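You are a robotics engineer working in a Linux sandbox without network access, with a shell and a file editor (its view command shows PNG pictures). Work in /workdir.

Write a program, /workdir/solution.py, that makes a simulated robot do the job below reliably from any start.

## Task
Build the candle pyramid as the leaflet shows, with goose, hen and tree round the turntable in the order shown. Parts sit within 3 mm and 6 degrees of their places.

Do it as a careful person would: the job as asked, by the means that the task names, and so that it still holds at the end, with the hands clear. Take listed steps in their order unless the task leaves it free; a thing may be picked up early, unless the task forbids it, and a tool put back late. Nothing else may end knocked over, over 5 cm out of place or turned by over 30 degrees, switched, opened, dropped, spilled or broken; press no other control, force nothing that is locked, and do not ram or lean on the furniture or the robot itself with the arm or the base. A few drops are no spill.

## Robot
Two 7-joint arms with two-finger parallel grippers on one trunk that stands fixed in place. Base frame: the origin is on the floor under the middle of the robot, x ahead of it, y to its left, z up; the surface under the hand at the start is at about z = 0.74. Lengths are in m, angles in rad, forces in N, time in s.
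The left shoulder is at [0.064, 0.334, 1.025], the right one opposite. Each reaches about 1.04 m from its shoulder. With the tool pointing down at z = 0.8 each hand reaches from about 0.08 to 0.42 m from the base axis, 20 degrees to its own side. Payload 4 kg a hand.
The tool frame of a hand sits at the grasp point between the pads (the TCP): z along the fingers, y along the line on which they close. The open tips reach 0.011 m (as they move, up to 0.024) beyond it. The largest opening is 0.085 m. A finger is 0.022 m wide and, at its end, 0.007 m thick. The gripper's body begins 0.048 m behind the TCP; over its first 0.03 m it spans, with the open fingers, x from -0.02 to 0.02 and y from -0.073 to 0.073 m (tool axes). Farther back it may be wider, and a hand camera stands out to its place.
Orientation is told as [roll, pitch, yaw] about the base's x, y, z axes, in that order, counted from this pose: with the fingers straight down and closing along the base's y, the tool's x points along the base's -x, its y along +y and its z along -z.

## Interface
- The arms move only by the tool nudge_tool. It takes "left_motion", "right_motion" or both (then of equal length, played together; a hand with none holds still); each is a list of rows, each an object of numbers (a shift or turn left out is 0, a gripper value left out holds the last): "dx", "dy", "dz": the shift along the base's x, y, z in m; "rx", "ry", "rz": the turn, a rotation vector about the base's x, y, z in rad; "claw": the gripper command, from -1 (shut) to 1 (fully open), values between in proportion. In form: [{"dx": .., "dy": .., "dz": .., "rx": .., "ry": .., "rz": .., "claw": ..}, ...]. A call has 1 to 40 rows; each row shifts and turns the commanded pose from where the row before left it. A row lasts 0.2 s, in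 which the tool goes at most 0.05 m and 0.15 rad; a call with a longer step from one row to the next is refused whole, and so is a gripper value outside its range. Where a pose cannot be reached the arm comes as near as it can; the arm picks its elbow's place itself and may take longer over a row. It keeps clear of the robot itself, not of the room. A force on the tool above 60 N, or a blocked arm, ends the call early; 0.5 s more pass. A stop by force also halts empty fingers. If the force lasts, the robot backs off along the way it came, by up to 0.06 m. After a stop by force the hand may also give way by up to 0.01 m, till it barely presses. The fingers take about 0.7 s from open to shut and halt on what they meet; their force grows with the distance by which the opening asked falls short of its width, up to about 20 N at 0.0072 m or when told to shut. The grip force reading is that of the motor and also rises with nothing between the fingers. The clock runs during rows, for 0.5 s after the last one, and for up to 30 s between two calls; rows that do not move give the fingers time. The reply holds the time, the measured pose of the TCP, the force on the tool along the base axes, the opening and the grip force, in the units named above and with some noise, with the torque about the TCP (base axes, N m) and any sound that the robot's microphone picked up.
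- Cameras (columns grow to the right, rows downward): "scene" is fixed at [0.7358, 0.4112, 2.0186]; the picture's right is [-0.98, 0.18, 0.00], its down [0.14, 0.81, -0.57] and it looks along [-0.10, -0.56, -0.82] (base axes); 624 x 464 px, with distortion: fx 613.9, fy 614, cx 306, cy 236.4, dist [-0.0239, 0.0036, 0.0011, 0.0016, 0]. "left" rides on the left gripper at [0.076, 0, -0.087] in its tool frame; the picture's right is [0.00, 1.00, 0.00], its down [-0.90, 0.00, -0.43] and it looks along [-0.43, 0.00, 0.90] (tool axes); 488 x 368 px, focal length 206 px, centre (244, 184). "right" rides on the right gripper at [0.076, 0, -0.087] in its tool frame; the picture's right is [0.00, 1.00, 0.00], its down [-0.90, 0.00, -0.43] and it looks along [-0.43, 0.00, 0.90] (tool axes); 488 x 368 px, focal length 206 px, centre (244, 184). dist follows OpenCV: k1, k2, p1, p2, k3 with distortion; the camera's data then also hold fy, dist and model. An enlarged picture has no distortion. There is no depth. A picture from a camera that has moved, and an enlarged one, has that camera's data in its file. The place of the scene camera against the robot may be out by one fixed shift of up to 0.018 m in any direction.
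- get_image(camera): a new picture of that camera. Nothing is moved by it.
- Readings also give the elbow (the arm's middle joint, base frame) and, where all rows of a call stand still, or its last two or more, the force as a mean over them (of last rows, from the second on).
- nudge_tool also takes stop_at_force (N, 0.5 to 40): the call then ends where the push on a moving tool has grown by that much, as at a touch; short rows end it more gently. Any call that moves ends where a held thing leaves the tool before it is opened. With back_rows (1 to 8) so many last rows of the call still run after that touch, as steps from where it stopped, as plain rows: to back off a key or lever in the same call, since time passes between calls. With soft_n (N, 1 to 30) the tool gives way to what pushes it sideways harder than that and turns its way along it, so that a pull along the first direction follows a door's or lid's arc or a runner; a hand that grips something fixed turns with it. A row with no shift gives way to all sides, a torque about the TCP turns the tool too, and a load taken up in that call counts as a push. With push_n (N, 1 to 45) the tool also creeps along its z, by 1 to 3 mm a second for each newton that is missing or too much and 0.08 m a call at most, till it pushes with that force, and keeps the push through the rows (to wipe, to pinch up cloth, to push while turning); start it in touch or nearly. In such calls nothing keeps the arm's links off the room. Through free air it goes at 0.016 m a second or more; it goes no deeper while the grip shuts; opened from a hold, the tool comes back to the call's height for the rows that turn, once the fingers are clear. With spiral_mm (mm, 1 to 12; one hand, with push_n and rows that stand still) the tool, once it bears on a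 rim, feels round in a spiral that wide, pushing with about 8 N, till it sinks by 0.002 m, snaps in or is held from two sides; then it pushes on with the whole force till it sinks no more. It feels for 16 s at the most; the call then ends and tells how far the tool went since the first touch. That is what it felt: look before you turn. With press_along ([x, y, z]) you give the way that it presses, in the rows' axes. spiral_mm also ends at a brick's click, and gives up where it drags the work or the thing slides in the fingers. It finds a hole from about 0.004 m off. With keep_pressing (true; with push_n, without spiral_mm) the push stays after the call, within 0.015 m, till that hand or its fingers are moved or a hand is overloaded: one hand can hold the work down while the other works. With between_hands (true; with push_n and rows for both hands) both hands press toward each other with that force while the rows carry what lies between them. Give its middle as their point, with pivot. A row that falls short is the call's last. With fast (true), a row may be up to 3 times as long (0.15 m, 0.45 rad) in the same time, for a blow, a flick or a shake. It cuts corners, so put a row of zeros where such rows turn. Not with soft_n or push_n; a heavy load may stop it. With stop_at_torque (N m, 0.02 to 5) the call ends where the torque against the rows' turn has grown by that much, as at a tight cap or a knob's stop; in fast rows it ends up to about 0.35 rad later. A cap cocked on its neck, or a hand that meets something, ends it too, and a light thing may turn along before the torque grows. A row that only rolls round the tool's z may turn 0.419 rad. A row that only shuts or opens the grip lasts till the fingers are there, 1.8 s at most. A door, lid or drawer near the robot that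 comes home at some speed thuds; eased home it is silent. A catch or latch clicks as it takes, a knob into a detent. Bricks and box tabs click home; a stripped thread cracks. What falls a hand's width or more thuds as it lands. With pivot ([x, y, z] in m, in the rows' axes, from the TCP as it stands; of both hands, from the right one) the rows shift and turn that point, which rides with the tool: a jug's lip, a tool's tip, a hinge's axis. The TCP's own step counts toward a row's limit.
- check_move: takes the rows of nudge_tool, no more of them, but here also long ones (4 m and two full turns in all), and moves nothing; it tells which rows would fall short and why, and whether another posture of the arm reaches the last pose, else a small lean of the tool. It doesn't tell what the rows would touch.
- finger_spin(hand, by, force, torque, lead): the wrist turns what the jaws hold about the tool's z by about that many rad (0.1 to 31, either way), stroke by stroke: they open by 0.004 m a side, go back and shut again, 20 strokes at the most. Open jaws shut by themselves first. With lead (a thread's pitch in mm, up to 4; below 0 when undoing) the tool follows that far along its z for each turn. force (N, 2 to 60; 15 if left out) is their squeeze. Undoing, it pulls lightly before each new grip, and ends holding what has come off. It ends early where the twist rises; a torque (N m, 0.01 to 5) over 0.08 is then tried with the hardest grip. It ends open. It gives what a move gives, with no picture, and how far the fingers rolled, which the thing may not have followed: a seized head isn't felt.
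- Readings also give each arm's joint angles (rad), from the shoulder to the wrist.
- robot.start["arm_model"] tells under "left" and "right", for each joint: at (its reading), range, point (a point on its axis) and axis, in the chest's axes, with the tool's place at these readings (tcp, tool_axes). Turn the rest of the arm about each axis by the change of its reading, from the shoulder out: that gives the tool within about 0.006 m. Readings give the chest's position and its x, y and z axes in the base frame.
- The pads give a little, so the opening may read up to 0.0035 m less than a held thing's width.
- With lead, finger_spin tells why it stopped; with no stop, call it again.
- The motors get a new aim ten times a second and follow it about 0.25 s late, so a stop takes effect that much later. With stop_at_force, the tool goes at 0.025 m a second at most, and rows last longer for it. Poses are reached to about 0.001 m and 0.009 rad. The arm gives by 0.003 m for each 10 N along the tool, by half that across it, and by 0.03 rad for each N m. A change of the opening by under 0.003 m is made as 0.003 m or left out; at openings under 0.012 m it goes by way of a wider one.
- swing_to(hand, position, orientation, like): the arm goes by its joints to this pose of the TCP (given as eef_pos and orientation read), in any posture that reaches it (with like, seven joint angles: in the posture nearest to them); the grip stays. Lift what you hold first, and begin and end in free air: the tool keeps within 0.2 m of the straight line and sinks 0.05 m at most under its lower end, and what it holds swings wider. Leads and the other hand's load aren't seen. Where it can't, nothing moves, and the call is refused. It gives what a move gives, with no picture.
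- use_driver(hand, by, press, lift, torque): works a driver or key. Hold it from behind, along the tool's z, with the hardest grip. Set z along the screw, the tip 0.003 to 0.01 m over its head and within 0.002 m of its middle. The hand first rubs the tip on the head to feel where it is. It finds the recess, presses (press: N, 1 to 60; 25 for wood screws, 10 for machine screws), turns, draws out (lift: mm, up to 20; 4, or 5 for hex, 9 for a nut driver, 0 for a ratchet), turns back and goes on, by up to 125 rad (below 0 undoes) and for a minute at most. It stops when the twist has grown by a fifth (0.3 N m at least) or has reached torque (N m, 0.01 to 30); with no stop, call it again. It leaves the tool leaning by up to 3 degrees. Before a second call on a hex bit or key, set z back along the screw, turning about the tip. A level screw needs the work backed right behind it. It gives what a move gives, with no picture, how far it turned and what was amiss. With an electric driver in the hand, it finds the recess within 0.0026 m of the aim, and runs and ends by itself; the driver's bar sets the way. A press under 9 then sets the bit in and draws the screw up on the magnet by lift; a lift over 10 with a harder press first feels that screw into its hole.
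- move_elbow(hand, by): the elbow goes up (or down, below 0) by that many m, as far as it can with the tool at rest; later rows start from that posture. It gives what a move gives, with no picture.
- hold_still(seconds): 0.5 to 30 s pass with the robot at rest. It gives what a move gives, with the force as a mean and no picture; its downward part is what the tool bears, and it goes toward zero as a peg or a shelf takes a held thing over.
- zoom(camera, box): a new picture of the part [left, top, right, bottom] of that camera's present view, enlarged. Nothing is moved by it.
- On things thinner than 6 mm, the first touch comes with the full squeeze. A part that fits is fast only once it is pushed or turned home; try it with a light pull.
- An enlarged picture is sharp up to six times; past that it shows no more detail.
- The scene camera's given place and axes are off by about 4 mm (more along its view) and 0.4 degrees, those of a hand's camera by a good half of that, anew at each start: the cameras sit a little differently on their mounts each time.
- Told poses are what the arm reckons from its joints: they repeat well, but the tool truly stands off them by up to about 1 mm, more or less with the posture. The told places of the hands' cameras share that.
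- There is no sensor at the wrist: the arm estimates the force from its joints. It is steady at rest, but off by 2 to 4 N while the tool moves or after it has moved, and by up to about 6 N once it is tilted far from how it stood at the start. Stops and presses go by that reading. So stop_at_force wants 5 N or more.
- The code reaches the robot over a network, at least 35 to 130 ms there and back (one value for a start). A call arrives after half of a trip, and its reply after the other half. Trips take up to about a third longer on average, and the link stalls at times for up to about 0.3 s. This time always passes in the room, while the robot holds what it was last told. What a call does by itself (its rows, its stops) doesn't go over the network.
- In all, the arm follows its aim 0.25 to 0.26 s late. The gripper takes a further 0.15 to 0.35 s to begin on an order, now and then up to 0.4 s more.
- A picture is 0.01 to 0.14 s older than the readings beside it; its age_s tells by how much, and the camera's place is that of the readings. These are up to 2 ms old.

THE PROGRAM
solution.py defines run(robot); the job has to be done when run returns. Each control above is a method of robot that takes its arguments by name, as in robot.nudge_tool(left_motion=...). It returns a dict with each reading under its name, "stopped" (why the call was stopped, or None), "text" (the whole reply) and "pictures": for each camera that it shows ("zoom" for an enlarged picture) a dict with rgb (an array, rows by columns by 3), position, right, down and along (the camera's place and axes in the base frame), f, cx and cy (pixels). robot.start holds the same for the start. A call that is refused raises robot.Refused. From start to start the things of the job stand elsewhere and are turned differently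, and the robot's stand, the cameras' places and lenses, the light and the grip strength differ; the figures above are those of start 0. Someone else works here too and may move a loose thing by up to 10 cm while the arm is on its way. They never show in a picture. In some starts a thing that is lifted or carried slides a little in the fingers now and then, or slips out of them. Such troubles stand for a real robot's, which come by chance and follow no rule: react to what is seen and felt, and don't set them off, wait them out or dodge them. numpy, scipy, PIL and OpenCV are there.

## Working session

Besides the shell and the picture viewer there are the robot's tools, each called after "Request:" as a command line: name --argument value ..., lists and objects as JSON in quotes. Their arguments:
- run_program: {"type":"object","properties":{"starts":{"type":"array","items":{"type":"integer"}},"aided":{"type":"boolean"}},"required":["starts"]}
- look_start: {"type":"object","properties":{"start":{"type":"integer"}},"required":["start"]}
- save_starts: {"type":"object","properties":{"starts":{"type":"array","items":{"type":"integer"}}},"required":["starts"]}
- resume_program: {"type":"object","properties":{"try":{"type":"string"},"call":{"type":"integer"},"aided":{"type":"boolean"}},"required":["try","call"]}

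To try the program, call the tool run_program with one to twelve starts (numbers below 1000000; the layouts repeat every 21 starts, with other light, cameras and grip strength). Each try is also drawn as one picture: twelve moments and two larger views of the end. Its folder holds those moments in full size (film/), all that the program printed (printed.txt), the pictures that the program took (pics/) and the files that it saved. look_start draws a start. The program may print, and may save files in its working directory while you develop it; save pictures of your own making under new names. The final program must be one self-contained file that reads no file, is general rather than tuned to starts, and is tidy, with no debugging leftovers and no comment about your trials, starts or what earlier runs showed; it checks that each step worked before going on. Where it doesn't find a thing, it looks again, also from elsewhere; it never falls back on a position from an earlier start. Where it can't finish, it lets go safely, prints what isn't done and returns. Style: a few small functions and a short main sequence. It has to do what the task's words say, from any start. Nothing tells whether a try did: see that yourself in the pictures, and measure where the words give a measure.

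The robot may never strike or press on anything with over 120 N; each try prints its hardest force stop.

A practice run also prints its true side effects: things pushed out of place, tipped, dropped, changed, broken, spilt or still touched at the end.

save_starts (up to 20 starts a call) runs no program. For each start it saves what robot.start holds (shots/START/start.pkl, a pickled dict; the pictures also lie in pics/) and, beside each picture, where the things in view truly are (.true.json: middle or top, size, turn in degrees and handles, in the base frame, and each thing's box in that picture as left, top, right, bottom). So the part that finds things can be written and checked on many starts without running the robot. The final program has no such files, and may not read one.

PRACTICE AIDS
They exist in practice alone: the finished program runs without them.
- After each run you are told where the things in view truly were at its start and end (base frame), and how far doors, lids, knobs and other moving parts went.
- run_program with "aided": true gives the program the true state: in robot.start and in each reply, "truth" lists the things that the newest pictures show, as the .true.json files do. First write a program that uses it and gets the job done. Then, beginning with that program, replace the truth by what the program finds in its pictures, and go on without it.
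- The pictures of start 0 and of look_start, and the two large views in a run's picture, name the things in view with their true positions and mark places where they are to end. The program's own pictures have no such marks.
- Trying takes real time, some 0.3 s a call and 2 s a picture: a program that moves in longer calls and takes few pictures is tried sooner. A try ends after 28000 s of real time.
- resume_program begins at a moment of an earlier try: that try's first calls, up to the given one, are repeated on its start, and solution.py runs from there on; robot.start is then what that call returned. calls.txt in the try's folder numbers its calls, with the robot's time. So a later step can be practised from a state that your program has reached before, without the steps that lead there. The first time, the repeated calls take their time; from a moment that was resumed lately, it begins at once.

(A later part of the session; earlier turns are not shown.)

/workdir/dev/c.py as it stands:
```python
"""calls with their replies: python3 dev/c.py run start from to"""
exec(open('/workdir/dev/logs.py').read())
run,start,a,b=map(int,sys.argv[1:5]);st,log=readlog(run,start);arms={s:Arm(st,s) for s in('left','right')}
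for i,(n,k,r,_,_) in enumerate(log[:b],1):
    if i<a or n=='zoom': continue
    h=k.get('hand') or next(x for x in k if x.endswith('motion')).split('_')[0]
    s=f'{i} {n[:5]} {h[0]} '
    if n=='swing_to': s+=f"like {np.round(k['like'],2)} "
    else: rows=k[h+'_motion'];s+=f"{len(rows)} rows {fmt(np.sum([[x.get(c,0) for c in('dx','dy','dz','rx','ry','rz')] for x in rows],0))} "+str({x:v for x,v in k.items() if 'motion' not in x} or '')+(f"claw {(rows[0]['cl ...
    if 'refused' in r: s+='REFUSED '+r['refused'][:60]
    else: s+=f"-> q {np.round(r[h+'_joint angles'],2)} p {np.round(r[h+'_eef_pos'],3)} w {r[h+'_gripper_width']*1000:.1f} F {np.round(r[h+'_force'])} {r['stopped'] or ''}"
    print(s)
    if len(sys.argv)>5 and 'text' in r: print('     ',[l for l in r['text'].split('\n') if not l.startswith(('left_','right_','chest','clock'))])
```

View /workdir/tmp/v.png

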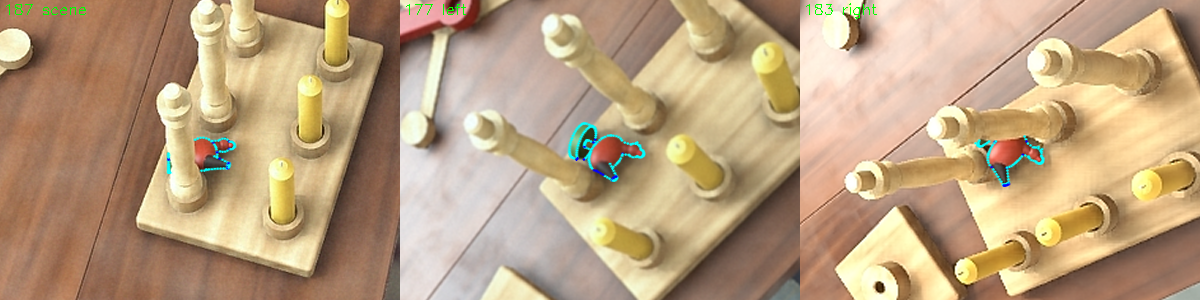

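```bash
cd /workdir && cat src/k_task.py
```

```text
# ---------------------------------------------------------------- seats

FIGURES = ("goose", "hen", "tree")
STEPS = ("turntable",) + FIGURES + ("column", "yoke", "candle", "hub", "vane")
ROTORS = {"turntable": 3, "hub": 6}     # how many times a full turn of each repeats its looks

# How far a part goes into (or over) what takes it, and how many turns about its z are as good.
FITS = {"turntable": (14, 24), "goose": (4, 1), "hen": (4, 1), "tree": (4, 24), "column": (12, 24), "yoke": (47, 3),
        "candle": (16, 24), "hub": (16, 24), "vane": (19, 1)}
VANE_SAG = pose((0.7 * MM, 0, 1.1 * MM), 3.4 * DEG * Y)     # a vane's own weight tips it within its hole's play

# Where the holders keep their parts: kind of holder, kinds of part, poses in the holder's frame.
SLOTS = {"stand": (("column", "candle"), pose(grid((-30, 30), (-55, 0, 55), [14.2]) * MM)),
         "rack": (("vane",), pose(grid([0], np.arange(-2.5, 3) * 55, [33.6]) * MM, -3.2 * DEG * X))}
SLOT_MIDDLE = 22 * MM                                       # how high over the table the holders' holes have their middle


class Seat:
    """A place for a part of some kind on another thing."""

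    def __init__(self, kind, anchor, at, yaw=0):
        self.kind, self.anchor, self.local = kind, anchor, pose(np.multiply(at, MM), Z * yaw * DEG)
        self.depth, self.repeats = FITS[kind][0] * MM, FITS[kind][1]

    def poses(self):
        return self.anchor.T @ self.local @ yawed(np.arange(self.repeats) * 2 * np.pi / self.repeats)

    def nearest(self, T, height=0.0):
        """The pose at this height over the seat that is turned most like T."""
        R = (inv(self.anchor.T @ self.local) @ T)[:3, :3]
        yaw, step = np.arctan2(R[1, 0] - R[0, 1], R[0, 0] + R[1, 1]), 2 * np.pi / self.repeats
        return self.anchor.T @ self.local @ pose(height * Z, Z * (yaw if self.repeats > 6 else step * round(yaw / step)))

    def error(self, T):
        """Shift and turn of a part at T from the seat, in the seat's axes."""
        return gap(np.eye(4), inv(self.nearest(T)) @ T)

    def rest(self, T):
        """Where a part that is put in at T comes to rest."""
        return self.nearest(T) @ (VANE_SAG if self.kind == "vane" else np.eye(4))

    def takes(self, thing, doubt=1.0):
        return within(gap(self.rest(thing.T), thing.T), 2.8 * doubt, 5 * doubt)

    def grips(self, thing):
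        """Whether a part has gone in far enough to stay there."""
        error = self.error(thing.T)
        return within(error * [1, 1, 0, 1, 1, 1], 6, 20) and -0.005 < error[2] < 0.6 * min(self.depth, 0.012)


def within(step, mm, degrees):
    return norm(step[:3]) < mm * MM and norm(step[3:]) < degrees * DEG


def all_of(rig, kind):
    return [thing for thing in rig.things if thing.kind == kind]


def kept_in(rig, holder):
    """The parts that stand in the slots of a stand or a rack."""
    slots = holder.T @ SLOTS[holder.kind][1] if holder.kind in SLOTS else []
    return [thing for thing in rig.things if any(norm((slot - thing.T)[:3, 3]) < 5 * MM for slot in slots)]


def free_seats(rig, kind):
    """The seats that the next part of this kind may take."""
    anchors = all_of(rig, "hub" if kind == "vane" else "turntable" if kind in FIGURES + ("hub",) else "base")
    if kind in FIGURES:
        rings = THIRDS
        for other in rig.things:
            if other.seat and other.kind in FIGURES:
                ahead = 120 * (FIGURES.index(kind) - FIGURES.index(other.kind))
                rings = [np.arctan2(*other.seat.local[1::-1, 3]) / DEG + ahead]
        places = [(polar(RING_CIRCLE, a, 22), a + 90) for a in rings]
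    else:
        places = {"turntable": [(31 * Z, 0)], "yoke": [(148.5 * Z, 0)], "hub": [(148.3 * Z, 0)],
                  "column": [(polar(SOCKET_CIRCLE, a, 31.8), 0) for a in THIRDS],
                  "candle": [(polar(CUP_CIRCLE, a + 180, 32), 0) for a in THIRDS],
                  "vane": [(polar(HOLE_CIRCLE, a, 28.1), a) for a in SIXTHS]}[kind]
    taken = [thing.seat.local[:3, 3] for thing in all_of(rig, kind) if thing.seat]
    return [Seat(kind, anchor, at, yaw) for anchor in anchors for at, yaw in places
            if (anchor.seat or anchor.kind == "base") and all(norm(at * MM - other) > MM for other in taken)]


def pyramid(rig):
    """The parts as they will stand when all is built."""
    built = types.SimpleNamespace(things=rig.things[:1])
    for kind in STEPS:
        while seats := free_seats(built, kind):
            built.things.append(Thing(kind, seats[0].poses()[0], seats[0]))
            if kind in FIGURES:
                break
    return built.things[1:]


# ---------------------------------------------------------------- measuring

LOOSE = np.repeat([3 * MM, 4 * DEG], 3)
# How far what takes a part may be from where it is believed to be: three shifts (mm) and three turns (degrees).
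PLAY = {name: np.array(spread) * np.repeat([MM, DEG], 3) for name, spread in (
    ("base", (2, 2, 1, 0.2, 0.2, 1)), ("turntable", (1.5, 1.5, 1, 0.5, 0.5, 6)),
    ("shaft", (0.4, 0.4, 0.5, 0.1, 0.1, 0.1)), ("hub", (2, 2, 1, 2, 2, 6)))}


def outline(thing, grow=1.25):
    middle = thing.shape.middle
    return apply(thing.T, middle + grow * (thing.shape.corners - middle))


def locate(rig, thing, views, spread=LOOSE):
    """Fit a thing afresh, from farther off too in case it has shifted; returns whether the pictures show it."""
    others, best, middle = [t for t in rig.things if t is not thing], None, pose(thing.shape.middle)
    for count, size in enumerate((0, 1, 2, 1, 3, 2) * 3):
        trial = Thing(thing.kind, best.T if count % 2 else thing.T)
        if size:
            shake(trial, views, others, size * spread)
        fit([trial], views, [spread], others)
        trial.score = trial.match - 0.02 * bool(count) - 6 * norm(gap(thing.T @ middle, trial.T @ middle)[:3])
        best = trial if not best or trial.score > best.score else best
        if best.match > 0.78 - 0.02 * count:
            break
    rig.note("locate", best, views, count, gap(thing.T, best.T))
    if seen := best.match > max(DOUBT, SURE - 0.1 - 0.04 * thing.failures):
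        rig.place(thing, best.T)
    thing.match = best.match
    return seen


def follow_spin(rig, rotor, views, anyhow=False):
    """Find how far the turntable or the hub has spun, by the rims of its holes and what stands in them."""
    edges, span = [rotor.shape.rims[:, :6]], 180 / (1 if anyhow else ROTORS[rotor.kind])
    angles = np.arange(-span, span, 1.0) * DEG
    for rider in [t for t in rig.riders(rotor) if t.kind not in ROTORS]:
        T, sharp = inv(rotor.T) @ rider.T, rider.shape.edges[rider.shape.edges[:, 12] > 0][::8]
        edges.append(np.c_[apply(T, sharp[:, :3]), sharp[:, 3:6] @ T[:3, :3].T])
    votes = np.zeros(len(angles))
    for view in views:
        seen = Thing(rotor.kind, rotor.T)
        fit([seen], [view], [PLAY[rotor.kind] * [1, 1, 1, 1, 1, 0.001]], [t for t in rig.things if t is not rotor])
        votes += edge_votes(view, seen.T @ yawed(angles), np.vstack(edges), 1.6)
    if votes.max() > 1.15 * votes[abs(angles) < 3.5 * DEG].max():
        rig.note("spun", rotor, angles[votes.argmax()] / DEG, votes.max() / votes[abs(angles) < 3.5 * DEG].max())
        rig.place(rotor, rotor.T @ yawed(angles[votes.argmax()]))


def measure(rig, thing, seat):
    """Fit a part and its anchor in the same pictures; returns the part's error from its seat."""
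    anchor, points = seat.anchor, np.vstack([outline(thing), seat.nearest(thing.T)[:3, 3] + 0.05 * BALL])
    views = rig.pictures(thing, points, rig.arms)
    if anchor.kind == "turntable":
        rig.place(anchor, anchor.seat.nearest(anchor.T))
    if anchor.kind in ROTORS and thing.kind not in ROTORS:
        follow_spin(rig, anchor, views)
        locate(rig, anchor, views, PLAY[anchor.kind])
    if not locate(rig, thing, views):
        raise Trouble(f"the {thing.kind} is not seen where it should be")
    trials = [Thing(t.kind, t.T) for t in (thing, anchor)]
    others = [t for t in rig.things if t not in (thing, anchor)]
    fit(trials, views, [LOOSE, PLAY["shaft" if thing.kind == "hub" else anchor.kind]], others, 2.5 * MM)
    rig.note("measure", *trials, views, gap(anchor.T, trials[1].T))
    if trials[1].mismatch > 1 - DOUBT:
        raise Trouble(f"the {anchor.kind} is not seen where it should be")
    for t, trial in zip((thing, anchor), trials):
        rig.place(t, trial.T)
    rig.note("error", thing, seat.error(thing.T))
    return seat.error(thing.T)


def near_seat(thing, seat):
    """Points and normals on a part and its anchor round the joint between them."""
    joint = seat.nearest(thing.T, seat.depth / 2)[:3, 3]
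    rows = []
    for t in (thing, seat.anchor):
        skin = np.c_[apply(t.T, t.shape.skin[:, :3]), t.shape.skin[:, 3:6] @ t.T[:3, :3].T]
        skin = skin[norm(skin[:, :3] - joint) < max(0.035, 0.6 * thing.shape.radius)]
        rows.append(skin[::len(skin) // 60 + 1])
    return np.hsplit(np.vstack(rows), 2)


def watch(rig, worker, postures, seat):
    """Bring the other arm's camera to where it will see a part over its seat, from another side than the worker's."""
    arm, tool = rig.other(worker), worker.forward(postures[:1])[0][0]
    part = Thing(worker.held.kind, pose(seat.depth * seat.anchor.T[:3, 2]) @ tool @ worker.grip)
    points, normals = near_seat(part, seat)
    middle, things = points.mean(0), [part] + [t for t in rig.things if t is not worker.held]
    sight, body = unit((tool @ HAND_CAMERA)[:3, 3] - middle), body_of([worker], postures[0])
    taken = np.vstack([worker.cloud(q) for q in postures])

    def cost(eye):
        way = unit(eye - middle)
        seen = in_sight(eye, points[normals @ way > 0.1], things, body).mean()
        return 4 * (1 - seen) + 3 * (way @ sight) ** 2 + 3 * norm(eye - middle) + way[2] ** 2

    ways = bearing(*grid(range(0, 360, 20), (22, 38, 55)).T)
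    eyes = [(distance, way) for distance in (0.27, 0.36, 0.48, 0.65, 0.85) for way in ways]
    tools = np.array([viewpoints(middle, *eye) for eye in eyes])
    costs = arm.postures(tools.reshape(-1, 4, 4))[1].min(1).reshape(len(eyes), -1)
    costs = np.array([cost(middle + distance * way) if np.isfinite(c).any() else np.inf
                      for (distance, way), c in zip(eyes, costs)])
    costs += 0.6 * min(3, rig.setbacks) * CHANCE.random(len(costs))
    camera = arm.T @ HAND_CAMERA
    x, y, z = apply(inv(camera), middle[None])[0]
    framed = abs(x) < 0.8 * z and -0.65 * z < y < 0.15 * z
    if not framed or cost(camera[:3, 3]) > costs.min() + 1.2 or rig.in_the_way(arm, taken):
        rig.travel(arm, tools.reshape(-1, 4, 4), np.repeat(costs, tools.shape[1]), taken)


# ---------------------------------------------------------------- handling the parts

def lift_of(thing):
    """How a part is first moved: out of a socket along its axis, else straight up."""
    return 0.035 * (thing.T[:3, 2] if thing.T[2, 2] > np.cos(6 * DEG) else Z)


def in_place(rig, thing, arms):
    """Look at a thing before it is gripped; False if it has shifted so far that the grasp needs planning anew."""
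    before = thing.T
    if not locate(rig, thing, rig.pictures(thing, outline(thing, 1.5), arms)):
        if not rig.holder():
            rig.forget(thing)
        raise Trouble(f"the {thing.kind} is not where it was")
    return within(gap(before, thing.T), 4, 6)


def close_on(rig, arm, thing, width, tool):
    """From a stand-off, move in to a grasp (given in the part's frame) and shut the fingers on the right width."""
    goal = thing.T @ tool
    stopped = (rig.slide(arm, *backed(goal, (0.8, 0.45)))
               or rig.slide(arm, goal, pace=0.005, stop_at_force=10) or rig.slide(arm, opening=0))
    rig.note("closed", stopped, arm.opening, width)
    arm.width = width
    if stopped or not -min(4.5 * MM, 0.6 * width) < arm.opening - width < 2.5 * MM:
        let_go(rig, arm)
        raise Trouble(f"the {arm.side} hand did not get its hold on the {thing.kind}")
    arm.held, arm.grip = thing, inv(arm.T) @ thing.T


def let_go(rig, arm):
    arm.held = None
    rig.slide(arm, opening=max(arm.width + GRIP_PLAY, arm.opening + 4 * MM))
    rig.slide(arm, *backed(arm.aim, [0.3]), pace=0.01)
    rig.slide(arm, *backed(arm.aim, [0.7]))


def release(rig, arm, seat):
    """Leave a part in its seat, and count it as placed unless the pictures show otherwise."""
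    thing = arm.held
    let_go(rig, arm)
    thing.seat, thing.T = seat, seat.rest(thing.T)
    measure(rig, thing, seat)
    if not seat.takes(thing):
        thing.seat, thing.failures = None, thing.failures + 1


def stayed(rig, arm, holder, carried):
    """Whether the pictures show a holder where it stood, rather than carried along with the part drawn from it."""
    views = rig.pictures(arm.held, arm.held.T[:3, 3] - 0.03 * Z + 0.07 * BALL, [arm])
    trials = [Thing(holder.kind, T) for T in (holder.T, carried @ holder.T)]
    for trial in trials:
        fit([trial], views, [LOOSE], [t for t in rig.things if t is not holder])
    rig.note("stayed", *trials, views)
    return trials[0].match >= trials[1].match


def lift(rig, arm):
    """Raise a part that was just gripped; one in a holder is first set upright, so that it does not bind in its hole."""
    thing, start = arm.held, arm.aim
    holder = next((t for t in rig.things if thing in kept_in(rig, t)), None)
    way = [pose(lift_of(thing)) @ start]
    if holder:
        pivot = thing.T[:3, 3] + (holder.T[2, 3] + SLOT_MIDDLE - thing.T[2, 3]) * thing.T[:3, 2]
        way = pose(pivot + np.outer((0, 0.035), Z), np.cross(thing.T[:3, 2], Z)) @ pose(-pivot) @ start
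    if rig.slide(arm, *way, pace=0.005, stop_at_force=20) or holder and not stayed(rig, arm, holder, arm.aim @ inv(start)):
        rig.slide(arm, start, pace=0.005, stop_at_force=8)
        let_go(rig, arm)
        raise Trouble(f"the {thing.kind} would not come free")


def pick(rig, arm, thing, width, tool, postures):
    """Take a part up. One that sits well in a seat is left; a vane stuck in the hub would lift it, and is pressed home."""
    tool, rig.part = inv(thing.T) @ tool, thing
    rig.slide(arm, opening=width + GRIP_PLAY)
    rig.go(arm, postures[1], postures[::2])
    if not in_place(rig, thing, [arm]):
        return
    if seat := next((seat for seat in free_seats(rig, thing.kind) if seat.grips(thing)), None):
        measure(rig, thing, seat)
        if seat.takes(thing):
            thing.seat = seat
            return
    close_on(rig, arm, thing, width, tool)
    if seat and thing.kind == "vane":
        rig.slide(arm, seat.nearest(thing.T) @ inv(arm.grip), pace=0.002, stop_at_force=10)
        release(rig, arm, seat)
    else:
        lift(rig, arm)


def hand_over(rig, giver, width, tool):
    taker, thing = rig.other(giver), giver.held
    giving, taking = rig.meeting(giver, tool, width)
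    rig.slide(taker, opening=width + GRIP_PLAY)
    rig.go(giver, giving)
    rig.go(taker, taking[1], meeting=True)
    if in_place(rig, thing, rig.arms):
        close_on(rig, taker, thing, width, tool)
        let_go(rig, giver)


def insert(rig, arm, seat):
    """Line a held part up by the pictures and lower it home; if it catches, try a little to either side."""
    thing, height = arm.held, seat.depth
    over = lambda z: seat.nearest(thing.T, z) @ inv(arm.grip)
    unseen = unit((rig.other(arm).T @ HAND_CAMERA - thing.T)[:3, 3] * [1, 1, 0])
    for aside in pose(np.outer((0, 0, 1.5, -1.5), unseen * MM)):
        for _ in range(3):
            rig.slide(arm, over(height + 3 * MM), pace=0.005, stop_at_force=8)
            measure(rig, thing, seat)
            rig.note("aim", seat.error(arm.aim @ arm.grip))
            if within(seat.error(arm.aim @ arm.grip) * [1, 1, 0, 1, 1, 1], 0.6, 1.5):
                break
        way = [aside @ over(height + 1.5 * MM), aside @ over(height - 3 * MM), over(-0.5 * MM)]
        rig.slide(arm, *way, pace=0.002, stop_at_force=6)
        rig.note("down", bool(getattr(rig.robot, "last", {}).get("stopped")), seat.error(thing.T))
        if (height := min(measure(rig, thing, seat)[2], seat.depth)) < 2.2 * MM:
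            return
    raise Trouble(f"the {thing.kind} would not go in")


def put(rig, arm, seat, tool, postures):
    """Bring a held part to its seat, unless it proves to sit so far askew in the hand that a new plan is needed."""
    thing = arm.held
    watch(rig, arm, postures, seat)
    rig.go(arm, postures[2])
    watch(rig, arm, postures, seat)
    measure(rig, thing, seat)
    try:
        if within(gap(tool, seat.nearest(thing.T) @ inv(arm.grip)), 4, 6):
            insert(rig, arm, seat)
    finally:
        if arm.held and seat.grips(thing):
            release(rig, arm, seat)
        elif arm.held and (rise := seat.depth + HOVER - seat.error(thing.T)[2]) > 0.01:
            rig.slide(arm, pose(rise * seat.anchor.T[:3, 2]) @ arm.aim, pace=0.01)


def spinning(rig, rotor, angle):
    """The action that turns the turntable or the hub by this angle, or by as much of it as an arm can; or None."""
    tools, widths, costs, turns = grasps_of(rotor.kind)
    tools, riders = rotor.T @ turns @ tools[:, None], rig.riders(rotor)
    near = rig.clouds([t for t in rig.things if t in riders + [rotor] or norm(gap(rotor.T, t.T)[:2]) > 0.1])
    for part in np.unique(np.minimum(abs(angle), np.array([25, 45, 65, 100]) * DEG))[::-1]:
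        arc = about(rotor.T, np.linspace(0, np.sign(angle) * part, int(part / (12 * DEG)) + 2))
        space = Space(rig.table.height, rig.clouds([rotor]) + [apply(inv(T), c) for T in arc[1:] for c in near])
        options = []
        for arm in [arm for arm in rig.arms if not arm.held]:
            ends = arm.postures((arc[-1] @ tools).reshape(-1, 4, 4))[1].min(1).reshape(tools.shape[:2])
            access = Access(arm, space, tools, widths, 0.003 * Z, ends + costs[:, None])
            while (k := access.cheapest()) is not None:
                m, tool, postures = access.best(k)
                if (way := arm.sweep(postures[0], np.vstack([arc @ tool, backed(arc[-1] @ tool, [1])]))) is not None:
                    options.append((access.cost[k, m], arm, widths[k], inv(rotor.T) @ tool, postures[1], way))
                    break
                access.cost[k, m] = np.inf
        if options:
            return functools.partial(spin, rig, rotor, arc, *min(options, key=lambda option: option[0])[1:])
    return None


def spin(rig, rotor, arc, arm, width, tool, start, way):
    """Take the turntable or the hub by its middle and turn it along an arc."""
    rig.slide(arm, opening=width + GRIP_PLAY)
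    rig.go(arm, start, way)
    close_on(rig, arm, rotor, width, tool)
    before, held, arm.held = rotor.T, arm.aim, None
    rig.slide(arm, *(arc[1:] @ held), pace=0.012)
    rig.place(rotor, before @ yawed(gap(held, arm.aim)[5]))
    let_go(rig, arm)
    views = rig.pictures(rotor, rotor.T[:3, 3] + 0.12 * BALL, [arm])
    follow_spin(rig, rotor, views)
    rig.note("spin", rotor, views, gap(before, rotor.T))


def prongs():
    """Poses of a half-open hand whose tips skim the table near a pull's origin (it goes along -x), and their costs."""
    beyond, aside, tilt, roll = grid(np.arange(-0.04, 0.09, 0.006), np.arange(-3, 4) * 0.02,
                                     np.arange(15, 60, 10) * DEG, (0, np.pi)).T
    tips = pose(np.c_[beyond, aside, 3.5 * MM + 0.011 * np.sin(tilt)], -np.outer(tilt, Y))
    tools = tips @ pose(axes=TOOL_DOWN) @ yawed(roll) @ pose(-finger_tip(RAKE + GRIP_PLAY) * Z)
    return tools, 30 * abs(beyond - 0.02) + 100 * abs(aside) + tilt


def raking(rig, part):
    """The action that draws a lying part over the table towards an arm, for when no grasp of it is in reach; or None."""
    skin, opening, options = apply(part.T, part.shape.skin[:, :3]), RAKE + GRIP_PLAY, []
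    if part.T[2, 2] > 0.8 and part.kind != "yoke" or skin[:, 2].min() > rig.table.height + 6 * MM:
        return None
    middle, space, own = np.r_[skin.mean(0)[:2], rig.table.height], Space(rig.table.height, rig.clouds([part])), Space(-1, [skin])
    (poses, costs), (points, radii) = prongs(), hand_points(whole_mm(opening))
    tips = grid([0], np.array([-1, 1]) * (opening / 2 + 3.5 * MM), [finger_tip(opening) - 5 * MM])
    for arm, veer, length in itertools.product(rig.arms, np.arange(-60, 61, 20) * DEG, (0.13, 0.08)):
        heading = pose(middle) @ yawed(np.arctan2(*(middle - arm.shoulder)[1::-1]) + veer)
        pull, tools = -length * heading[:3, 0], heading @ poses
        if space.tree.query(skin[::5] + np.linspace(0.2, 0.85, 5)[:, None, None] * pull)[0].min() > 4 * MM:
            gaps = own.tree.query(apply(tools, tips) - np.array([0, 0.02, 0.03])[:, None, None, None] * heading[:3, 0])[0]
            hooks = (gaps[0].min(-1) > 0.011) & (gaps[1:].min((0, 2)) < 0.004)
            hooks[hooks] = own.clearance(apply(tools[hooks], points), radii, 0.005) > 4 * MM
            extra = rig.setbacks * CHANCE.random(len(costs)) - 30 * length * np.cos(veer)
            access = Access(arm, space, tools[None], [RAKE], pull, np.where(hooks, costs + extra, np.inf))
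            if access.cheapest() is not None:
                options.append((access.cost.min(), functools.partial(rake, rig, arm, part, pull, *access.best(0)[1:])))
    return min(options, key=lambda option: option[0], default=(0, None))[1]


def rake(rig, arm, part, pull, tool, postures):
    """Lower the half-open fingers behind a part and draw it along; where it has got to has then to be seen."""
    rig.slide(arm, opening=RAKE + GRIP_PLAY)
    rig.go(arm, postures[1], postures[::2])
    rig.slide(arm, tool, pose(pull) @ tool, pace=0.005, stop_at_force=10)
    rig.note("raked", pull, tool[:3, 2])
    part.T = pose(0.5 * pull) @ part.T
    rig.forget(part)
    rig.slide(arm, pose(0.05 * Z) @ arm.aim, pace=0.01)


def resting_places(rig, arm, space):
    """Poses in which a held part could lie on the table (its usual ways up first), and what each counts against it."""
    thing, base, leaflet = arm.held, *rig.things[:2]
    cells = rig.table.cells(arm.shoulder, 0.9, 0.03, [0])
    room = np.minimum(cKDTree(space.tree.data[::5, :2]).query(cells[:, :2])[0], rig.table.margin(cells) - 0.04)
    costs = (30 * np.maximum(0.04 + thing.shape.radius - room, 0) + 3 * (apply(inv(leaflet.T), cells)[:, 0] > 0)
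             + norm(cells - base.T[:3, 3]) + min(3, rig.setbacks) * CHANCE.random(len(cells)))
    best, ups = np.argsort(costs)[:60], unit(np.vstack([RESTS[thing.kind], -arm.grip[2, :3], thing.T[2, :3]]))
    rests = pose(turn=unit(np.cross(ups, Z)) * np.arccos(ups[:, 2:])) @ pose(-thing.shape.middle)
    rests[:, 2, 3] += 3 * MM - apply(rests, thing.shape.hull)[..., 2].min(1)
    poses = pose(cells[best])[:, None, None] @ yawed(np.arange(0, 360, 30) * DEG)[:, None] @ rests
    costs = costs[best, None, None] + 2 * (np.arange(len(ups)) >= len(ups) - 2)
    load = apply(poses, probes_of(thing.kind)[0][0][:60])
    room = np.minimum(space.tree.query(load, distance_upper_bound=0.03)[0], rig.table.margin(load) - 0.02).min(-1)
    return poses[room > 0.012], (costs + 60 * np.maximum(0.03 - room, 0))[room > 0.012]


def set_down(rig, arm):
    """Lay what an arm holds on a free patch of the table that the growing pyramid will not hem in."""
    thing, coming = arm.held, [apply(t.T, t.shape.skin[:, :3]) for t in pyramid(rig)]
    space = Space(rig.table.height, rig.clouds([thing]) + coming)
    poses, costs = resting_places(rig, arm, space)
    access = Access(arm, space, (poses @ inv(arm.grip))[None], [arm.width], 0.04 * Z, costs)
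    if access.cheapest() is None:
        raise Trouble(f"no place was found to lay the {thing.kind} down")
    _, tool, postures = access.best(0)
    rig.go(arm, postures[2], postures[:2])
    rig.slide(arm, pose(-3 * MM * Z) @ tool, pace=0.005, stop_at_force=6)
    thing.failures, thing.cramped = thing.failures + 1, False
    let_go(rig, arm)


# ---------------------------------------------------------------- planning a part's way

def handicap(rig, thing):
    """What it counts against taking a part now that it has failed before or that others lie on it."""
    others = Space(-1, [np.zeros((1, 3))] + rig.clouds([t for t in rig.things if t is thing or t.kind not in FITS or t.seat]))
    lifted = apply(pose(np.outer((0.2, 0.5, 1), lift_of(thing))) @ thing.T, thing.shape.skin[:, :3])
    return 0.7 * thing.failures + 6 * (others.clearance(lifted, limit=0.003).min() < 1.5 * MM)


def fetch(rig, parts, clouds=None):
    """The action that picks one of these parts up in any way at all (among other things than now, if given), or None."""
    (tools, widths, costs, turns), options = grasps_of(parts[0].kind, True), []
    for part, arm in itertools.product(parts, rig.arms):
        noise = 0.5 * min(3, max(rig.setbacks, part.failures)) * CHANCE.random(len(costs))
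        access = Access(arm, Space(rig.table.height, clouds or rig.clouds([part])), part.T @ turns @ tools[:, None], widths,
                        lift_of(part), (costs + noise)[:, None] + handicap(rig, part))
        if (k := access.cheapest()) is not None:
            options.append((access.cost[k].min(), functools.partial(pick, rig, arm, part, widths[k], *access.best(k)[1:])))
    rig.note("plan", parts[0].kind, min([100 + o[0] for o in options], default=999), "any", None, widths[:1], 0)
    return min(options, key=lambda option: option[0], default=(0, None))[1]


def recover(rig, parts):
    """The action that gets one of these parts out of an awkward place, or None."""
    return fetch(rig, parts) or next(filter(None, (raking(rig, part) for part in parts)), None)


def hemmed_in(rig, part):
    """Whether no hand will get at a loose part, with reach to spare, once the pyramid has grown as far as its step."""
    if part.cramped is None:
        early = STEPS[:STEPS.index(part.kind) + (part.kind == "vane")]
        things = [t for t in rig.things if t.kind not in early and t.kind != part.kind]
        things += [t for t in pyramid(rig) if t.kind in early]
        away = pose(0.012 * unit(part.T[:3, 3] * [1, 1, 0]))
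        grown = [apply(away @ t.T, t.shape.skin[:, :3] + 5 * MM * bool(t.seat) * t.shape.skin[:, 3:6]) for t in things]
        part.cramped = bool(early) and not fetch(rig, [Thing(part.kind, away @ part.T)], grown)
    return part.cramped


def plan(rig, kind):
    """The next action on the cheapest way of bringing a part of this kind to a free seat, or None."""
    holder, seats = rig.holder(), free_seats(rig, kind)
    parts = [holder.held] if holder else [thing for thing in all_of(rig, kind) if not thing.seat]
    if not seats or not parts:
        return None
    tools, widths, costs, turns = grasps_of(kind)
    failures = min(3, max(rig.setbacks, *(part.failures for part in parts)))
    costs = costs + 0.5 * failures * CHANCE.random(len(costs))
    rooms = np.full(len(tools), GRIP_ROOM)
    if holder:
        tools, widths = np.vstack([tools, [inv(holder.grip)]]), np.r_[widths, holder.width]
        costs, rooms = np.r_[costs, 0], np.r_[rooms, GRIP_ROOM / 2]
    anchor, places = seats[0].anchor, np.vstack([seat.poses() for seat in seats])
    carried = [part for part in parts if holder or norm(gap(anchor.T, part.T)[:2]) < 0.12]
    spins = np.r_[0, np.arange(-180, 180, 20) + 10 * CHANCE.random() + 5] * DEG
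    spins = spins[:len(spins) if anchor.kind in ROTORS and kind != "hub" else 1]

    @functools.cache
    def space(*without, angle=0.0):
        turning = [anchor] + rig.riders(anchor)
        turned = [apply(about(anchor.T, angle) @ t.T, t.shape.skin[:, :3]) for t in turning]
        return Space(rig.table.height, rig.clouds(list(without) + turning) + turned)

    @functools.cache
    def first(arm):
        if holder:
            return Holding(len(tools))
        return Choice([Access(arm, space(part), part.T @ turns @ tools[:, None], widths, lift_of(part), handicap(rig, part))
                       for part in parts])

    @functools.cache
    def last(arm, count):
        return Choice([Access(arm, space(*carried, angle=a), about(anchor.T, a) @ places @ tools[:, None], widths,
                              anchor.T[:3, 2] * (seats[0].depth + HOVER), bool(a) * (SPIN_COST + 0.25 * abs(a)), rooms)
                       for a in spins[:count]])

    exchange, best = functools.cache(lambda: Exchange(tools, widths, turns)), (np.inf,)
    for count in sorted({1, len(spins)}):
        for passes, arm in itertools.product(range(3 if failures else 2), [holder] if holder else rig.arms):
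            end, extra = rig.other(arm) if passes % 2 else arm, passes * PASS_COST
            if best[0] > extra + (count > 1) * (np.inf if holder and np.isfinite(best[0]) else SPIN_COST):
                cost, chain = cheapest_chain(first(arm), last(end, count), costs, exchange() if passes else None, passes)
                best = min(best, (cost + extra, arm, last(end, count), chain), key=lambda b: b[0])
    if np.isinf(best[0]):
        return functools.partial(set_down, rig, holder) if holder else recover(rig, parts)
    cost, arm, ending, chain = best
    turn, index, *goal = ending.best(chain[-1])
    rig.note("plan", kind, cost, arm.side, chain, widths[chain], spins[turn] / DEG)
    if turn:
        return spinning(rig, anchor, spins[turn]) or holder and functools.partial(set_down, rig, holder)
    if not holder:
        n, _, *start = first(arm).best(chain[0])
        return functools.partial(pick, rig, arm, parts[n], widths[chain[0]], *start)
    if len(chain) > 1:
        taker = exchange().takers[chain[1], exchange().cost[chain[0], chain[1]].argmin()]
        return functools.partial(hand_over, rig, arm, widths[chain[1]], taker)
    return functools.partial(put, rig, arm, seats[index // seats[0].repeats], *goal)
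```

```bash
cd /workdir && export OPENBLAS_NUM_THREADS=1; python3 dev/c.py 21 30 149 165 | cut -c1-220; grep -E "^1(60|61|62|63) " runs/021_start30/notes.txt | cut -c1-200; echo; python3 dev/n.py 21 33 655 690 | cut -c1-170; echo;  python3 dev/n.py 21 40 780 830 | cut -c1-170
```

```text
149 nudge r 5 rows [6.7 16.3 -17.4 | 0.0 0.0 0.0] {'stop_at_force': 10}-> q [-1.19  1.05  0.46  1.51  2.5  -1.52 -0.03] p [ 0.209 -0.665  0.774] w 27.2 F [ 0. -2. -1.] 
150 nudge r 1 rows [0.0 0.0 0.0 | 0.0 0.0 0.0] claw 0 -> q [-1.19  1.05  0.46  1.51  2.5  -1.52 -0.03] p [ 0.209 -0.665  0.775] w 16.4 F [ 0. -2. -1.] 
151 nudge r 8 rows [-0.1 -0.2 35.0 | 0.0 0.0 0.0] {'stop_at_force': 20}-> q [-1.18  0.99  0.48  1.51  2.52 -1.57 -0.05] p [ 0.209 -0.665  0.81 ] w 16.4 F [ 0. -1. -1.] 
152 swing l like [ 0.45  0.81 -0.    1.44 -1.41  0.76 -1.15] -> q [ 0.44  0.8  -0.03  1.44 -1.4   0.74 -1.15] p [ 0.599 -0.169  0.954] w 17.6 F [ 1.  1. -0.] 
153 swing r like [-1.17  0.92  0.49  1.5   2.54 -1.64 -0.09] -> q [-1.17  0.92  0.49  1.51  2.54 -1.64 -0.09] p [ 0.209 -0.665  0.85 ] w 16.4 F [ 0. -2. -2.] 
154 swing r like [-0.18  0.59  0.7   1.95  1.38 -0.91 -0.28] -> q [-0.22  0.58  0.65  1.94  1.38 -0.87 -0.27] p [ 0.625 -0.57   0.959] w 16.0 F [-1.  0. -2.] 
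155 swing r like [ 0.8   0.26  0.91  2.39  0.21 -0.18 -0.47] REFUSED it found no way there; nothing moved
156 swing r like [ 0.31  0.43  0.81  2.17  0.79 -0.55 -0.37] -> q [ 0.26  0.41  0.74  2.17  0.76 -0.53 -0.32] p [ 0.636 -0.477  1.003] w 16.0 F [-0. -0. -3.] 
157 swing r like [ 0.8   0.26  0.91  2.39  0.21 -0.18 -0.47] -> q [ 0.83  0.27  0.94  2.39  0.26 -0.2  -0.52] p [ 0.526 -0.371  0.952] w 16.0 F [ 0. -1. -2.] 
158 swing r like [ 0.44  0.68  0.6   2.18  0.3  -0.41 -0.68] -> q [ 0.42  0.68  0.57  2.18  0.26 -0.41 -0.63] p [ 0.626 -0.38   0.853] w 16.0 F [-1.  0. -1.] 
161 swing l like [ 0.35  0.11  0.    1.49 -0.    1.54  0.18] -> q [ 0.34  0.11  0.    1.49 -0.    1.54  0.18] p [0.399 0.208 1.125] w 17.6 F [ 1. -0. -3.] 
162 swing r like [ 0.41  0.51  0.02  1.4   0.65  0.23 -1.17] -> q [ 0.42  0.57  0.24  1.69  0.4  -0.01 -0.87] p [ 0.757 -0.176  0.995] w 0.0 F [-0.  1. -0.] stopped (right hand): the held thing left the tool; the command
163 nudge r 1 rows [0.0 0.0 0.0 | 0.0 0.0 0.0] claw 0 -> q [ 0.42  0.57  0.25  1.69  0.4  -0.01 -0.87] p [ 0.757 -0.18   0.989] w 0.0 F [ 0.  0. -2.] 
164 swing l like [ 0.35  0.11  0.    1.49 -0.    1.54  0.18] -> q [ 0.34  0.11  0.    1.49 -0.    1.54  0.18] p [0.399 0.207 1.125] w 17.6 F [ 1.  0. -0.] 
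165 swing r like [-0.31  0.34  0.12  1.59  0.2   0.76 -1.48] -> q [-0.3   0.34  0.14  1.6   0.19  0.76 -1.48] p [ 0.562 -0.604  1.037] w 0.0 F [-1.  1. -1.] 
160 t=282 c=210 locate turntable(0.78) v83,84 1 [-0.2 -0.5 0.0 | 0.0 0.1 0.2]
160 t=282 c=211 locate hen(0.81) v83,84 1 [-0.5 -1.8 -0.4 | -5.8 1.2 -12.0]
160 t=282 c=211 measure hen(0.84) turntable(0.78) v83,84 [-0.1 -0.1 -0.0 | 0.0 0.0 0.0]
160 t=282 c=211 error hen(0.81) [-0.9 1.2 26.4 | 6.0 0.4 -12.0]
163 t=295 c=214 trouble the hen slipped out of the right hand

658 locate hub(0.80) v307,308,309 0 [-0.6 -0.4 0.2 | 0.1 0.2 0.4]
658 locate vane(0.82) v307,308,309 0 [-0.4 -0.6 -0.1 | -0.2 -0.5 0.0]
658 measure vane(0.79) hub(0.81) v307,308,309 [0.0 -0.0 0.1 | 0.1 0.0 -0.0]
662 locate hub(0.82) v310,311,312 0 [-0.2 -0.3 0.1 | -0.1 -0.1 0.0]
662 locate vane(0.78) v310,311,312 1 [-0.4 -0.0 0.0 | 0.1 0.4 0.0]
662 measure vane(0.77) hub(0.82) v310,311,312 [0.0 0.0 0.0 | 0.1 0.1 0.2]
662 aim [-0.3 -0.2 21.9 | -0.4 -0.1 -0.3]
663 down False [-0.9 -0.7 0.1 | 0.2 0.2 0.1]
666 locate hub(0.75) v313,314,315 2 [0.4 0.7 0.1 | 0.5 -1.9 -0.2]
666 locate vane(0.79) v313,314,315 0 [0.1 -0.2 0.2 | -0.1 -0.4 0.3]
666 measure vane(0.80) hub(0.75) v313,314,315 [0.4 0.2 -0.1 | 0.1 -0.1 -0.2]
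672 locate hub(0.73) v316,317,318 3 [-0.4 -0.9 0.0 | -1.0 0.3 -0.0]
672 locate vane(0.88) v316,317,318 0 [-0.1 -0.3 0.1 | 0.4 0.2 -0.2]
672 measure vane(0.88) hub(0.72) v316,317,318 [-0.1 -0.3 0.0 | -0.1 0.1 -0.1]
672 plan vane 7.082 right [90 154] [0.0078 0.0025] -86.97
674 trouble no way was found for the left arm
676 refused
687 review v319,320,321,322,323,324 []
687 plan vane 7.302 right [90 154] [0.0078 0.0025] -94.5

782 locate hub(0.78) v322,323 0 [-0.0 0.1 0.1 | -0.0 -0.0 -0.1]
782 locate vane(0.81) v322,323 0 [0.4 -0.7 0.0 | -0.0 0.3 0.2]
782 measure vane(0.85) hub(0.78) v322,323 [0.2 -0.2 -0.1 | -0.0 -0.0 -0.0]
785 locate hub(0.71) v324,325 4 [-1.1 -0.5 0.3 | 0.0 4.3 -0.6]
785 locate vane(0.83) v324,325 0 [-0.2 0.9 0.1 | 0.3 -0.0 0.5]
785 measure vane(0.83) hub(0.75) v324,325 [-0.7 -0.0 0.1 | -0.0 0.6 0.8]
785 aim [-2.0 2.0 23.4 | -1.0 -4.8 0.1]
788 locate hub(0.76) v326,327 2 [-0.2 -0.7 0.1 | 1.0 2.2 -0.4]
788 locate vane(0.81) v326,327 0 [-0.1 -0.3 0.9 | -0.0 0.1 0.1]
788 measure vane(0.81) hub(0.77) v326,327 [-0.1 -0.2 0.1 | 0.1 0.2 0.2]
788 aim [-1.6 1.8 23.5 | -1.7 -1.9 0.1]
791 locate hub(0.76) v328,329 1 [0.1 -0.4 0.0 | 0.7 1.0 -1.0]
791 locate vane(0.82) v328,329 0 [0.1 0.3 -0.1 | 0.7 0.3 -0.2]
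791 measure vane(0.82) hub(0.76) v328,329 [0.2 -0.3 -0.0 | 0.2 0.1 0.1]
791 aim [-1.2 1.3 29.4 | -0.9 0.2 0.7]
792 down True [0.1 -0.0 13.0 | 0.2 0.0 0.2]
794 locate hub(0.30) v330,331 17 [-1.6 2.9 3.7 | -3.6 10.9 -28.7]
794 locate vane(0.53) v330,331 13 [-7.7 6.7 13.8 | 3.7 4.7 3.2]
794 measure vane(0.52) hub(0.16) v330,331 [-0.3 -0.2 -0.1 | 0.3 0.2 -0.4]
795 trouble the hub is not seen where it should be
803 doubted hub(0.30) (np.float64(0.4645669291338583), np.float64(0.4409448818897638)) hub(0.35) [0.7 0.0 0.5 | 0.5 0.8 0.3]
807 refused
810 spun turntable(0.71) 34 1.176
810 locate hub(0.81) v338,337,339 1 [1.0 3.1 -0.3 | -1.0 -8.9 6.9]
810 review v337,338,339 []
810 plan vane 4.002 left [197 29] [0.0025 0.0102] 0
812 refused
816 locate vane(0.71) v340,341 4 [-0.2 23.5 -11.6 | 0.9 -6.3 -23.2]
816 plan vane 7.464 left [197 122 29] [0.0025 0.0078 0.0102] 0
817 refused
820 refused
827 locate vane(0.82) v342,343 1 [3.4 7.1 -6.9 | -4.7 1.0 -0.3]
827 plan vane 7.551 left [197 122 31] [0.0025 0.0078 0.0102] 0
```

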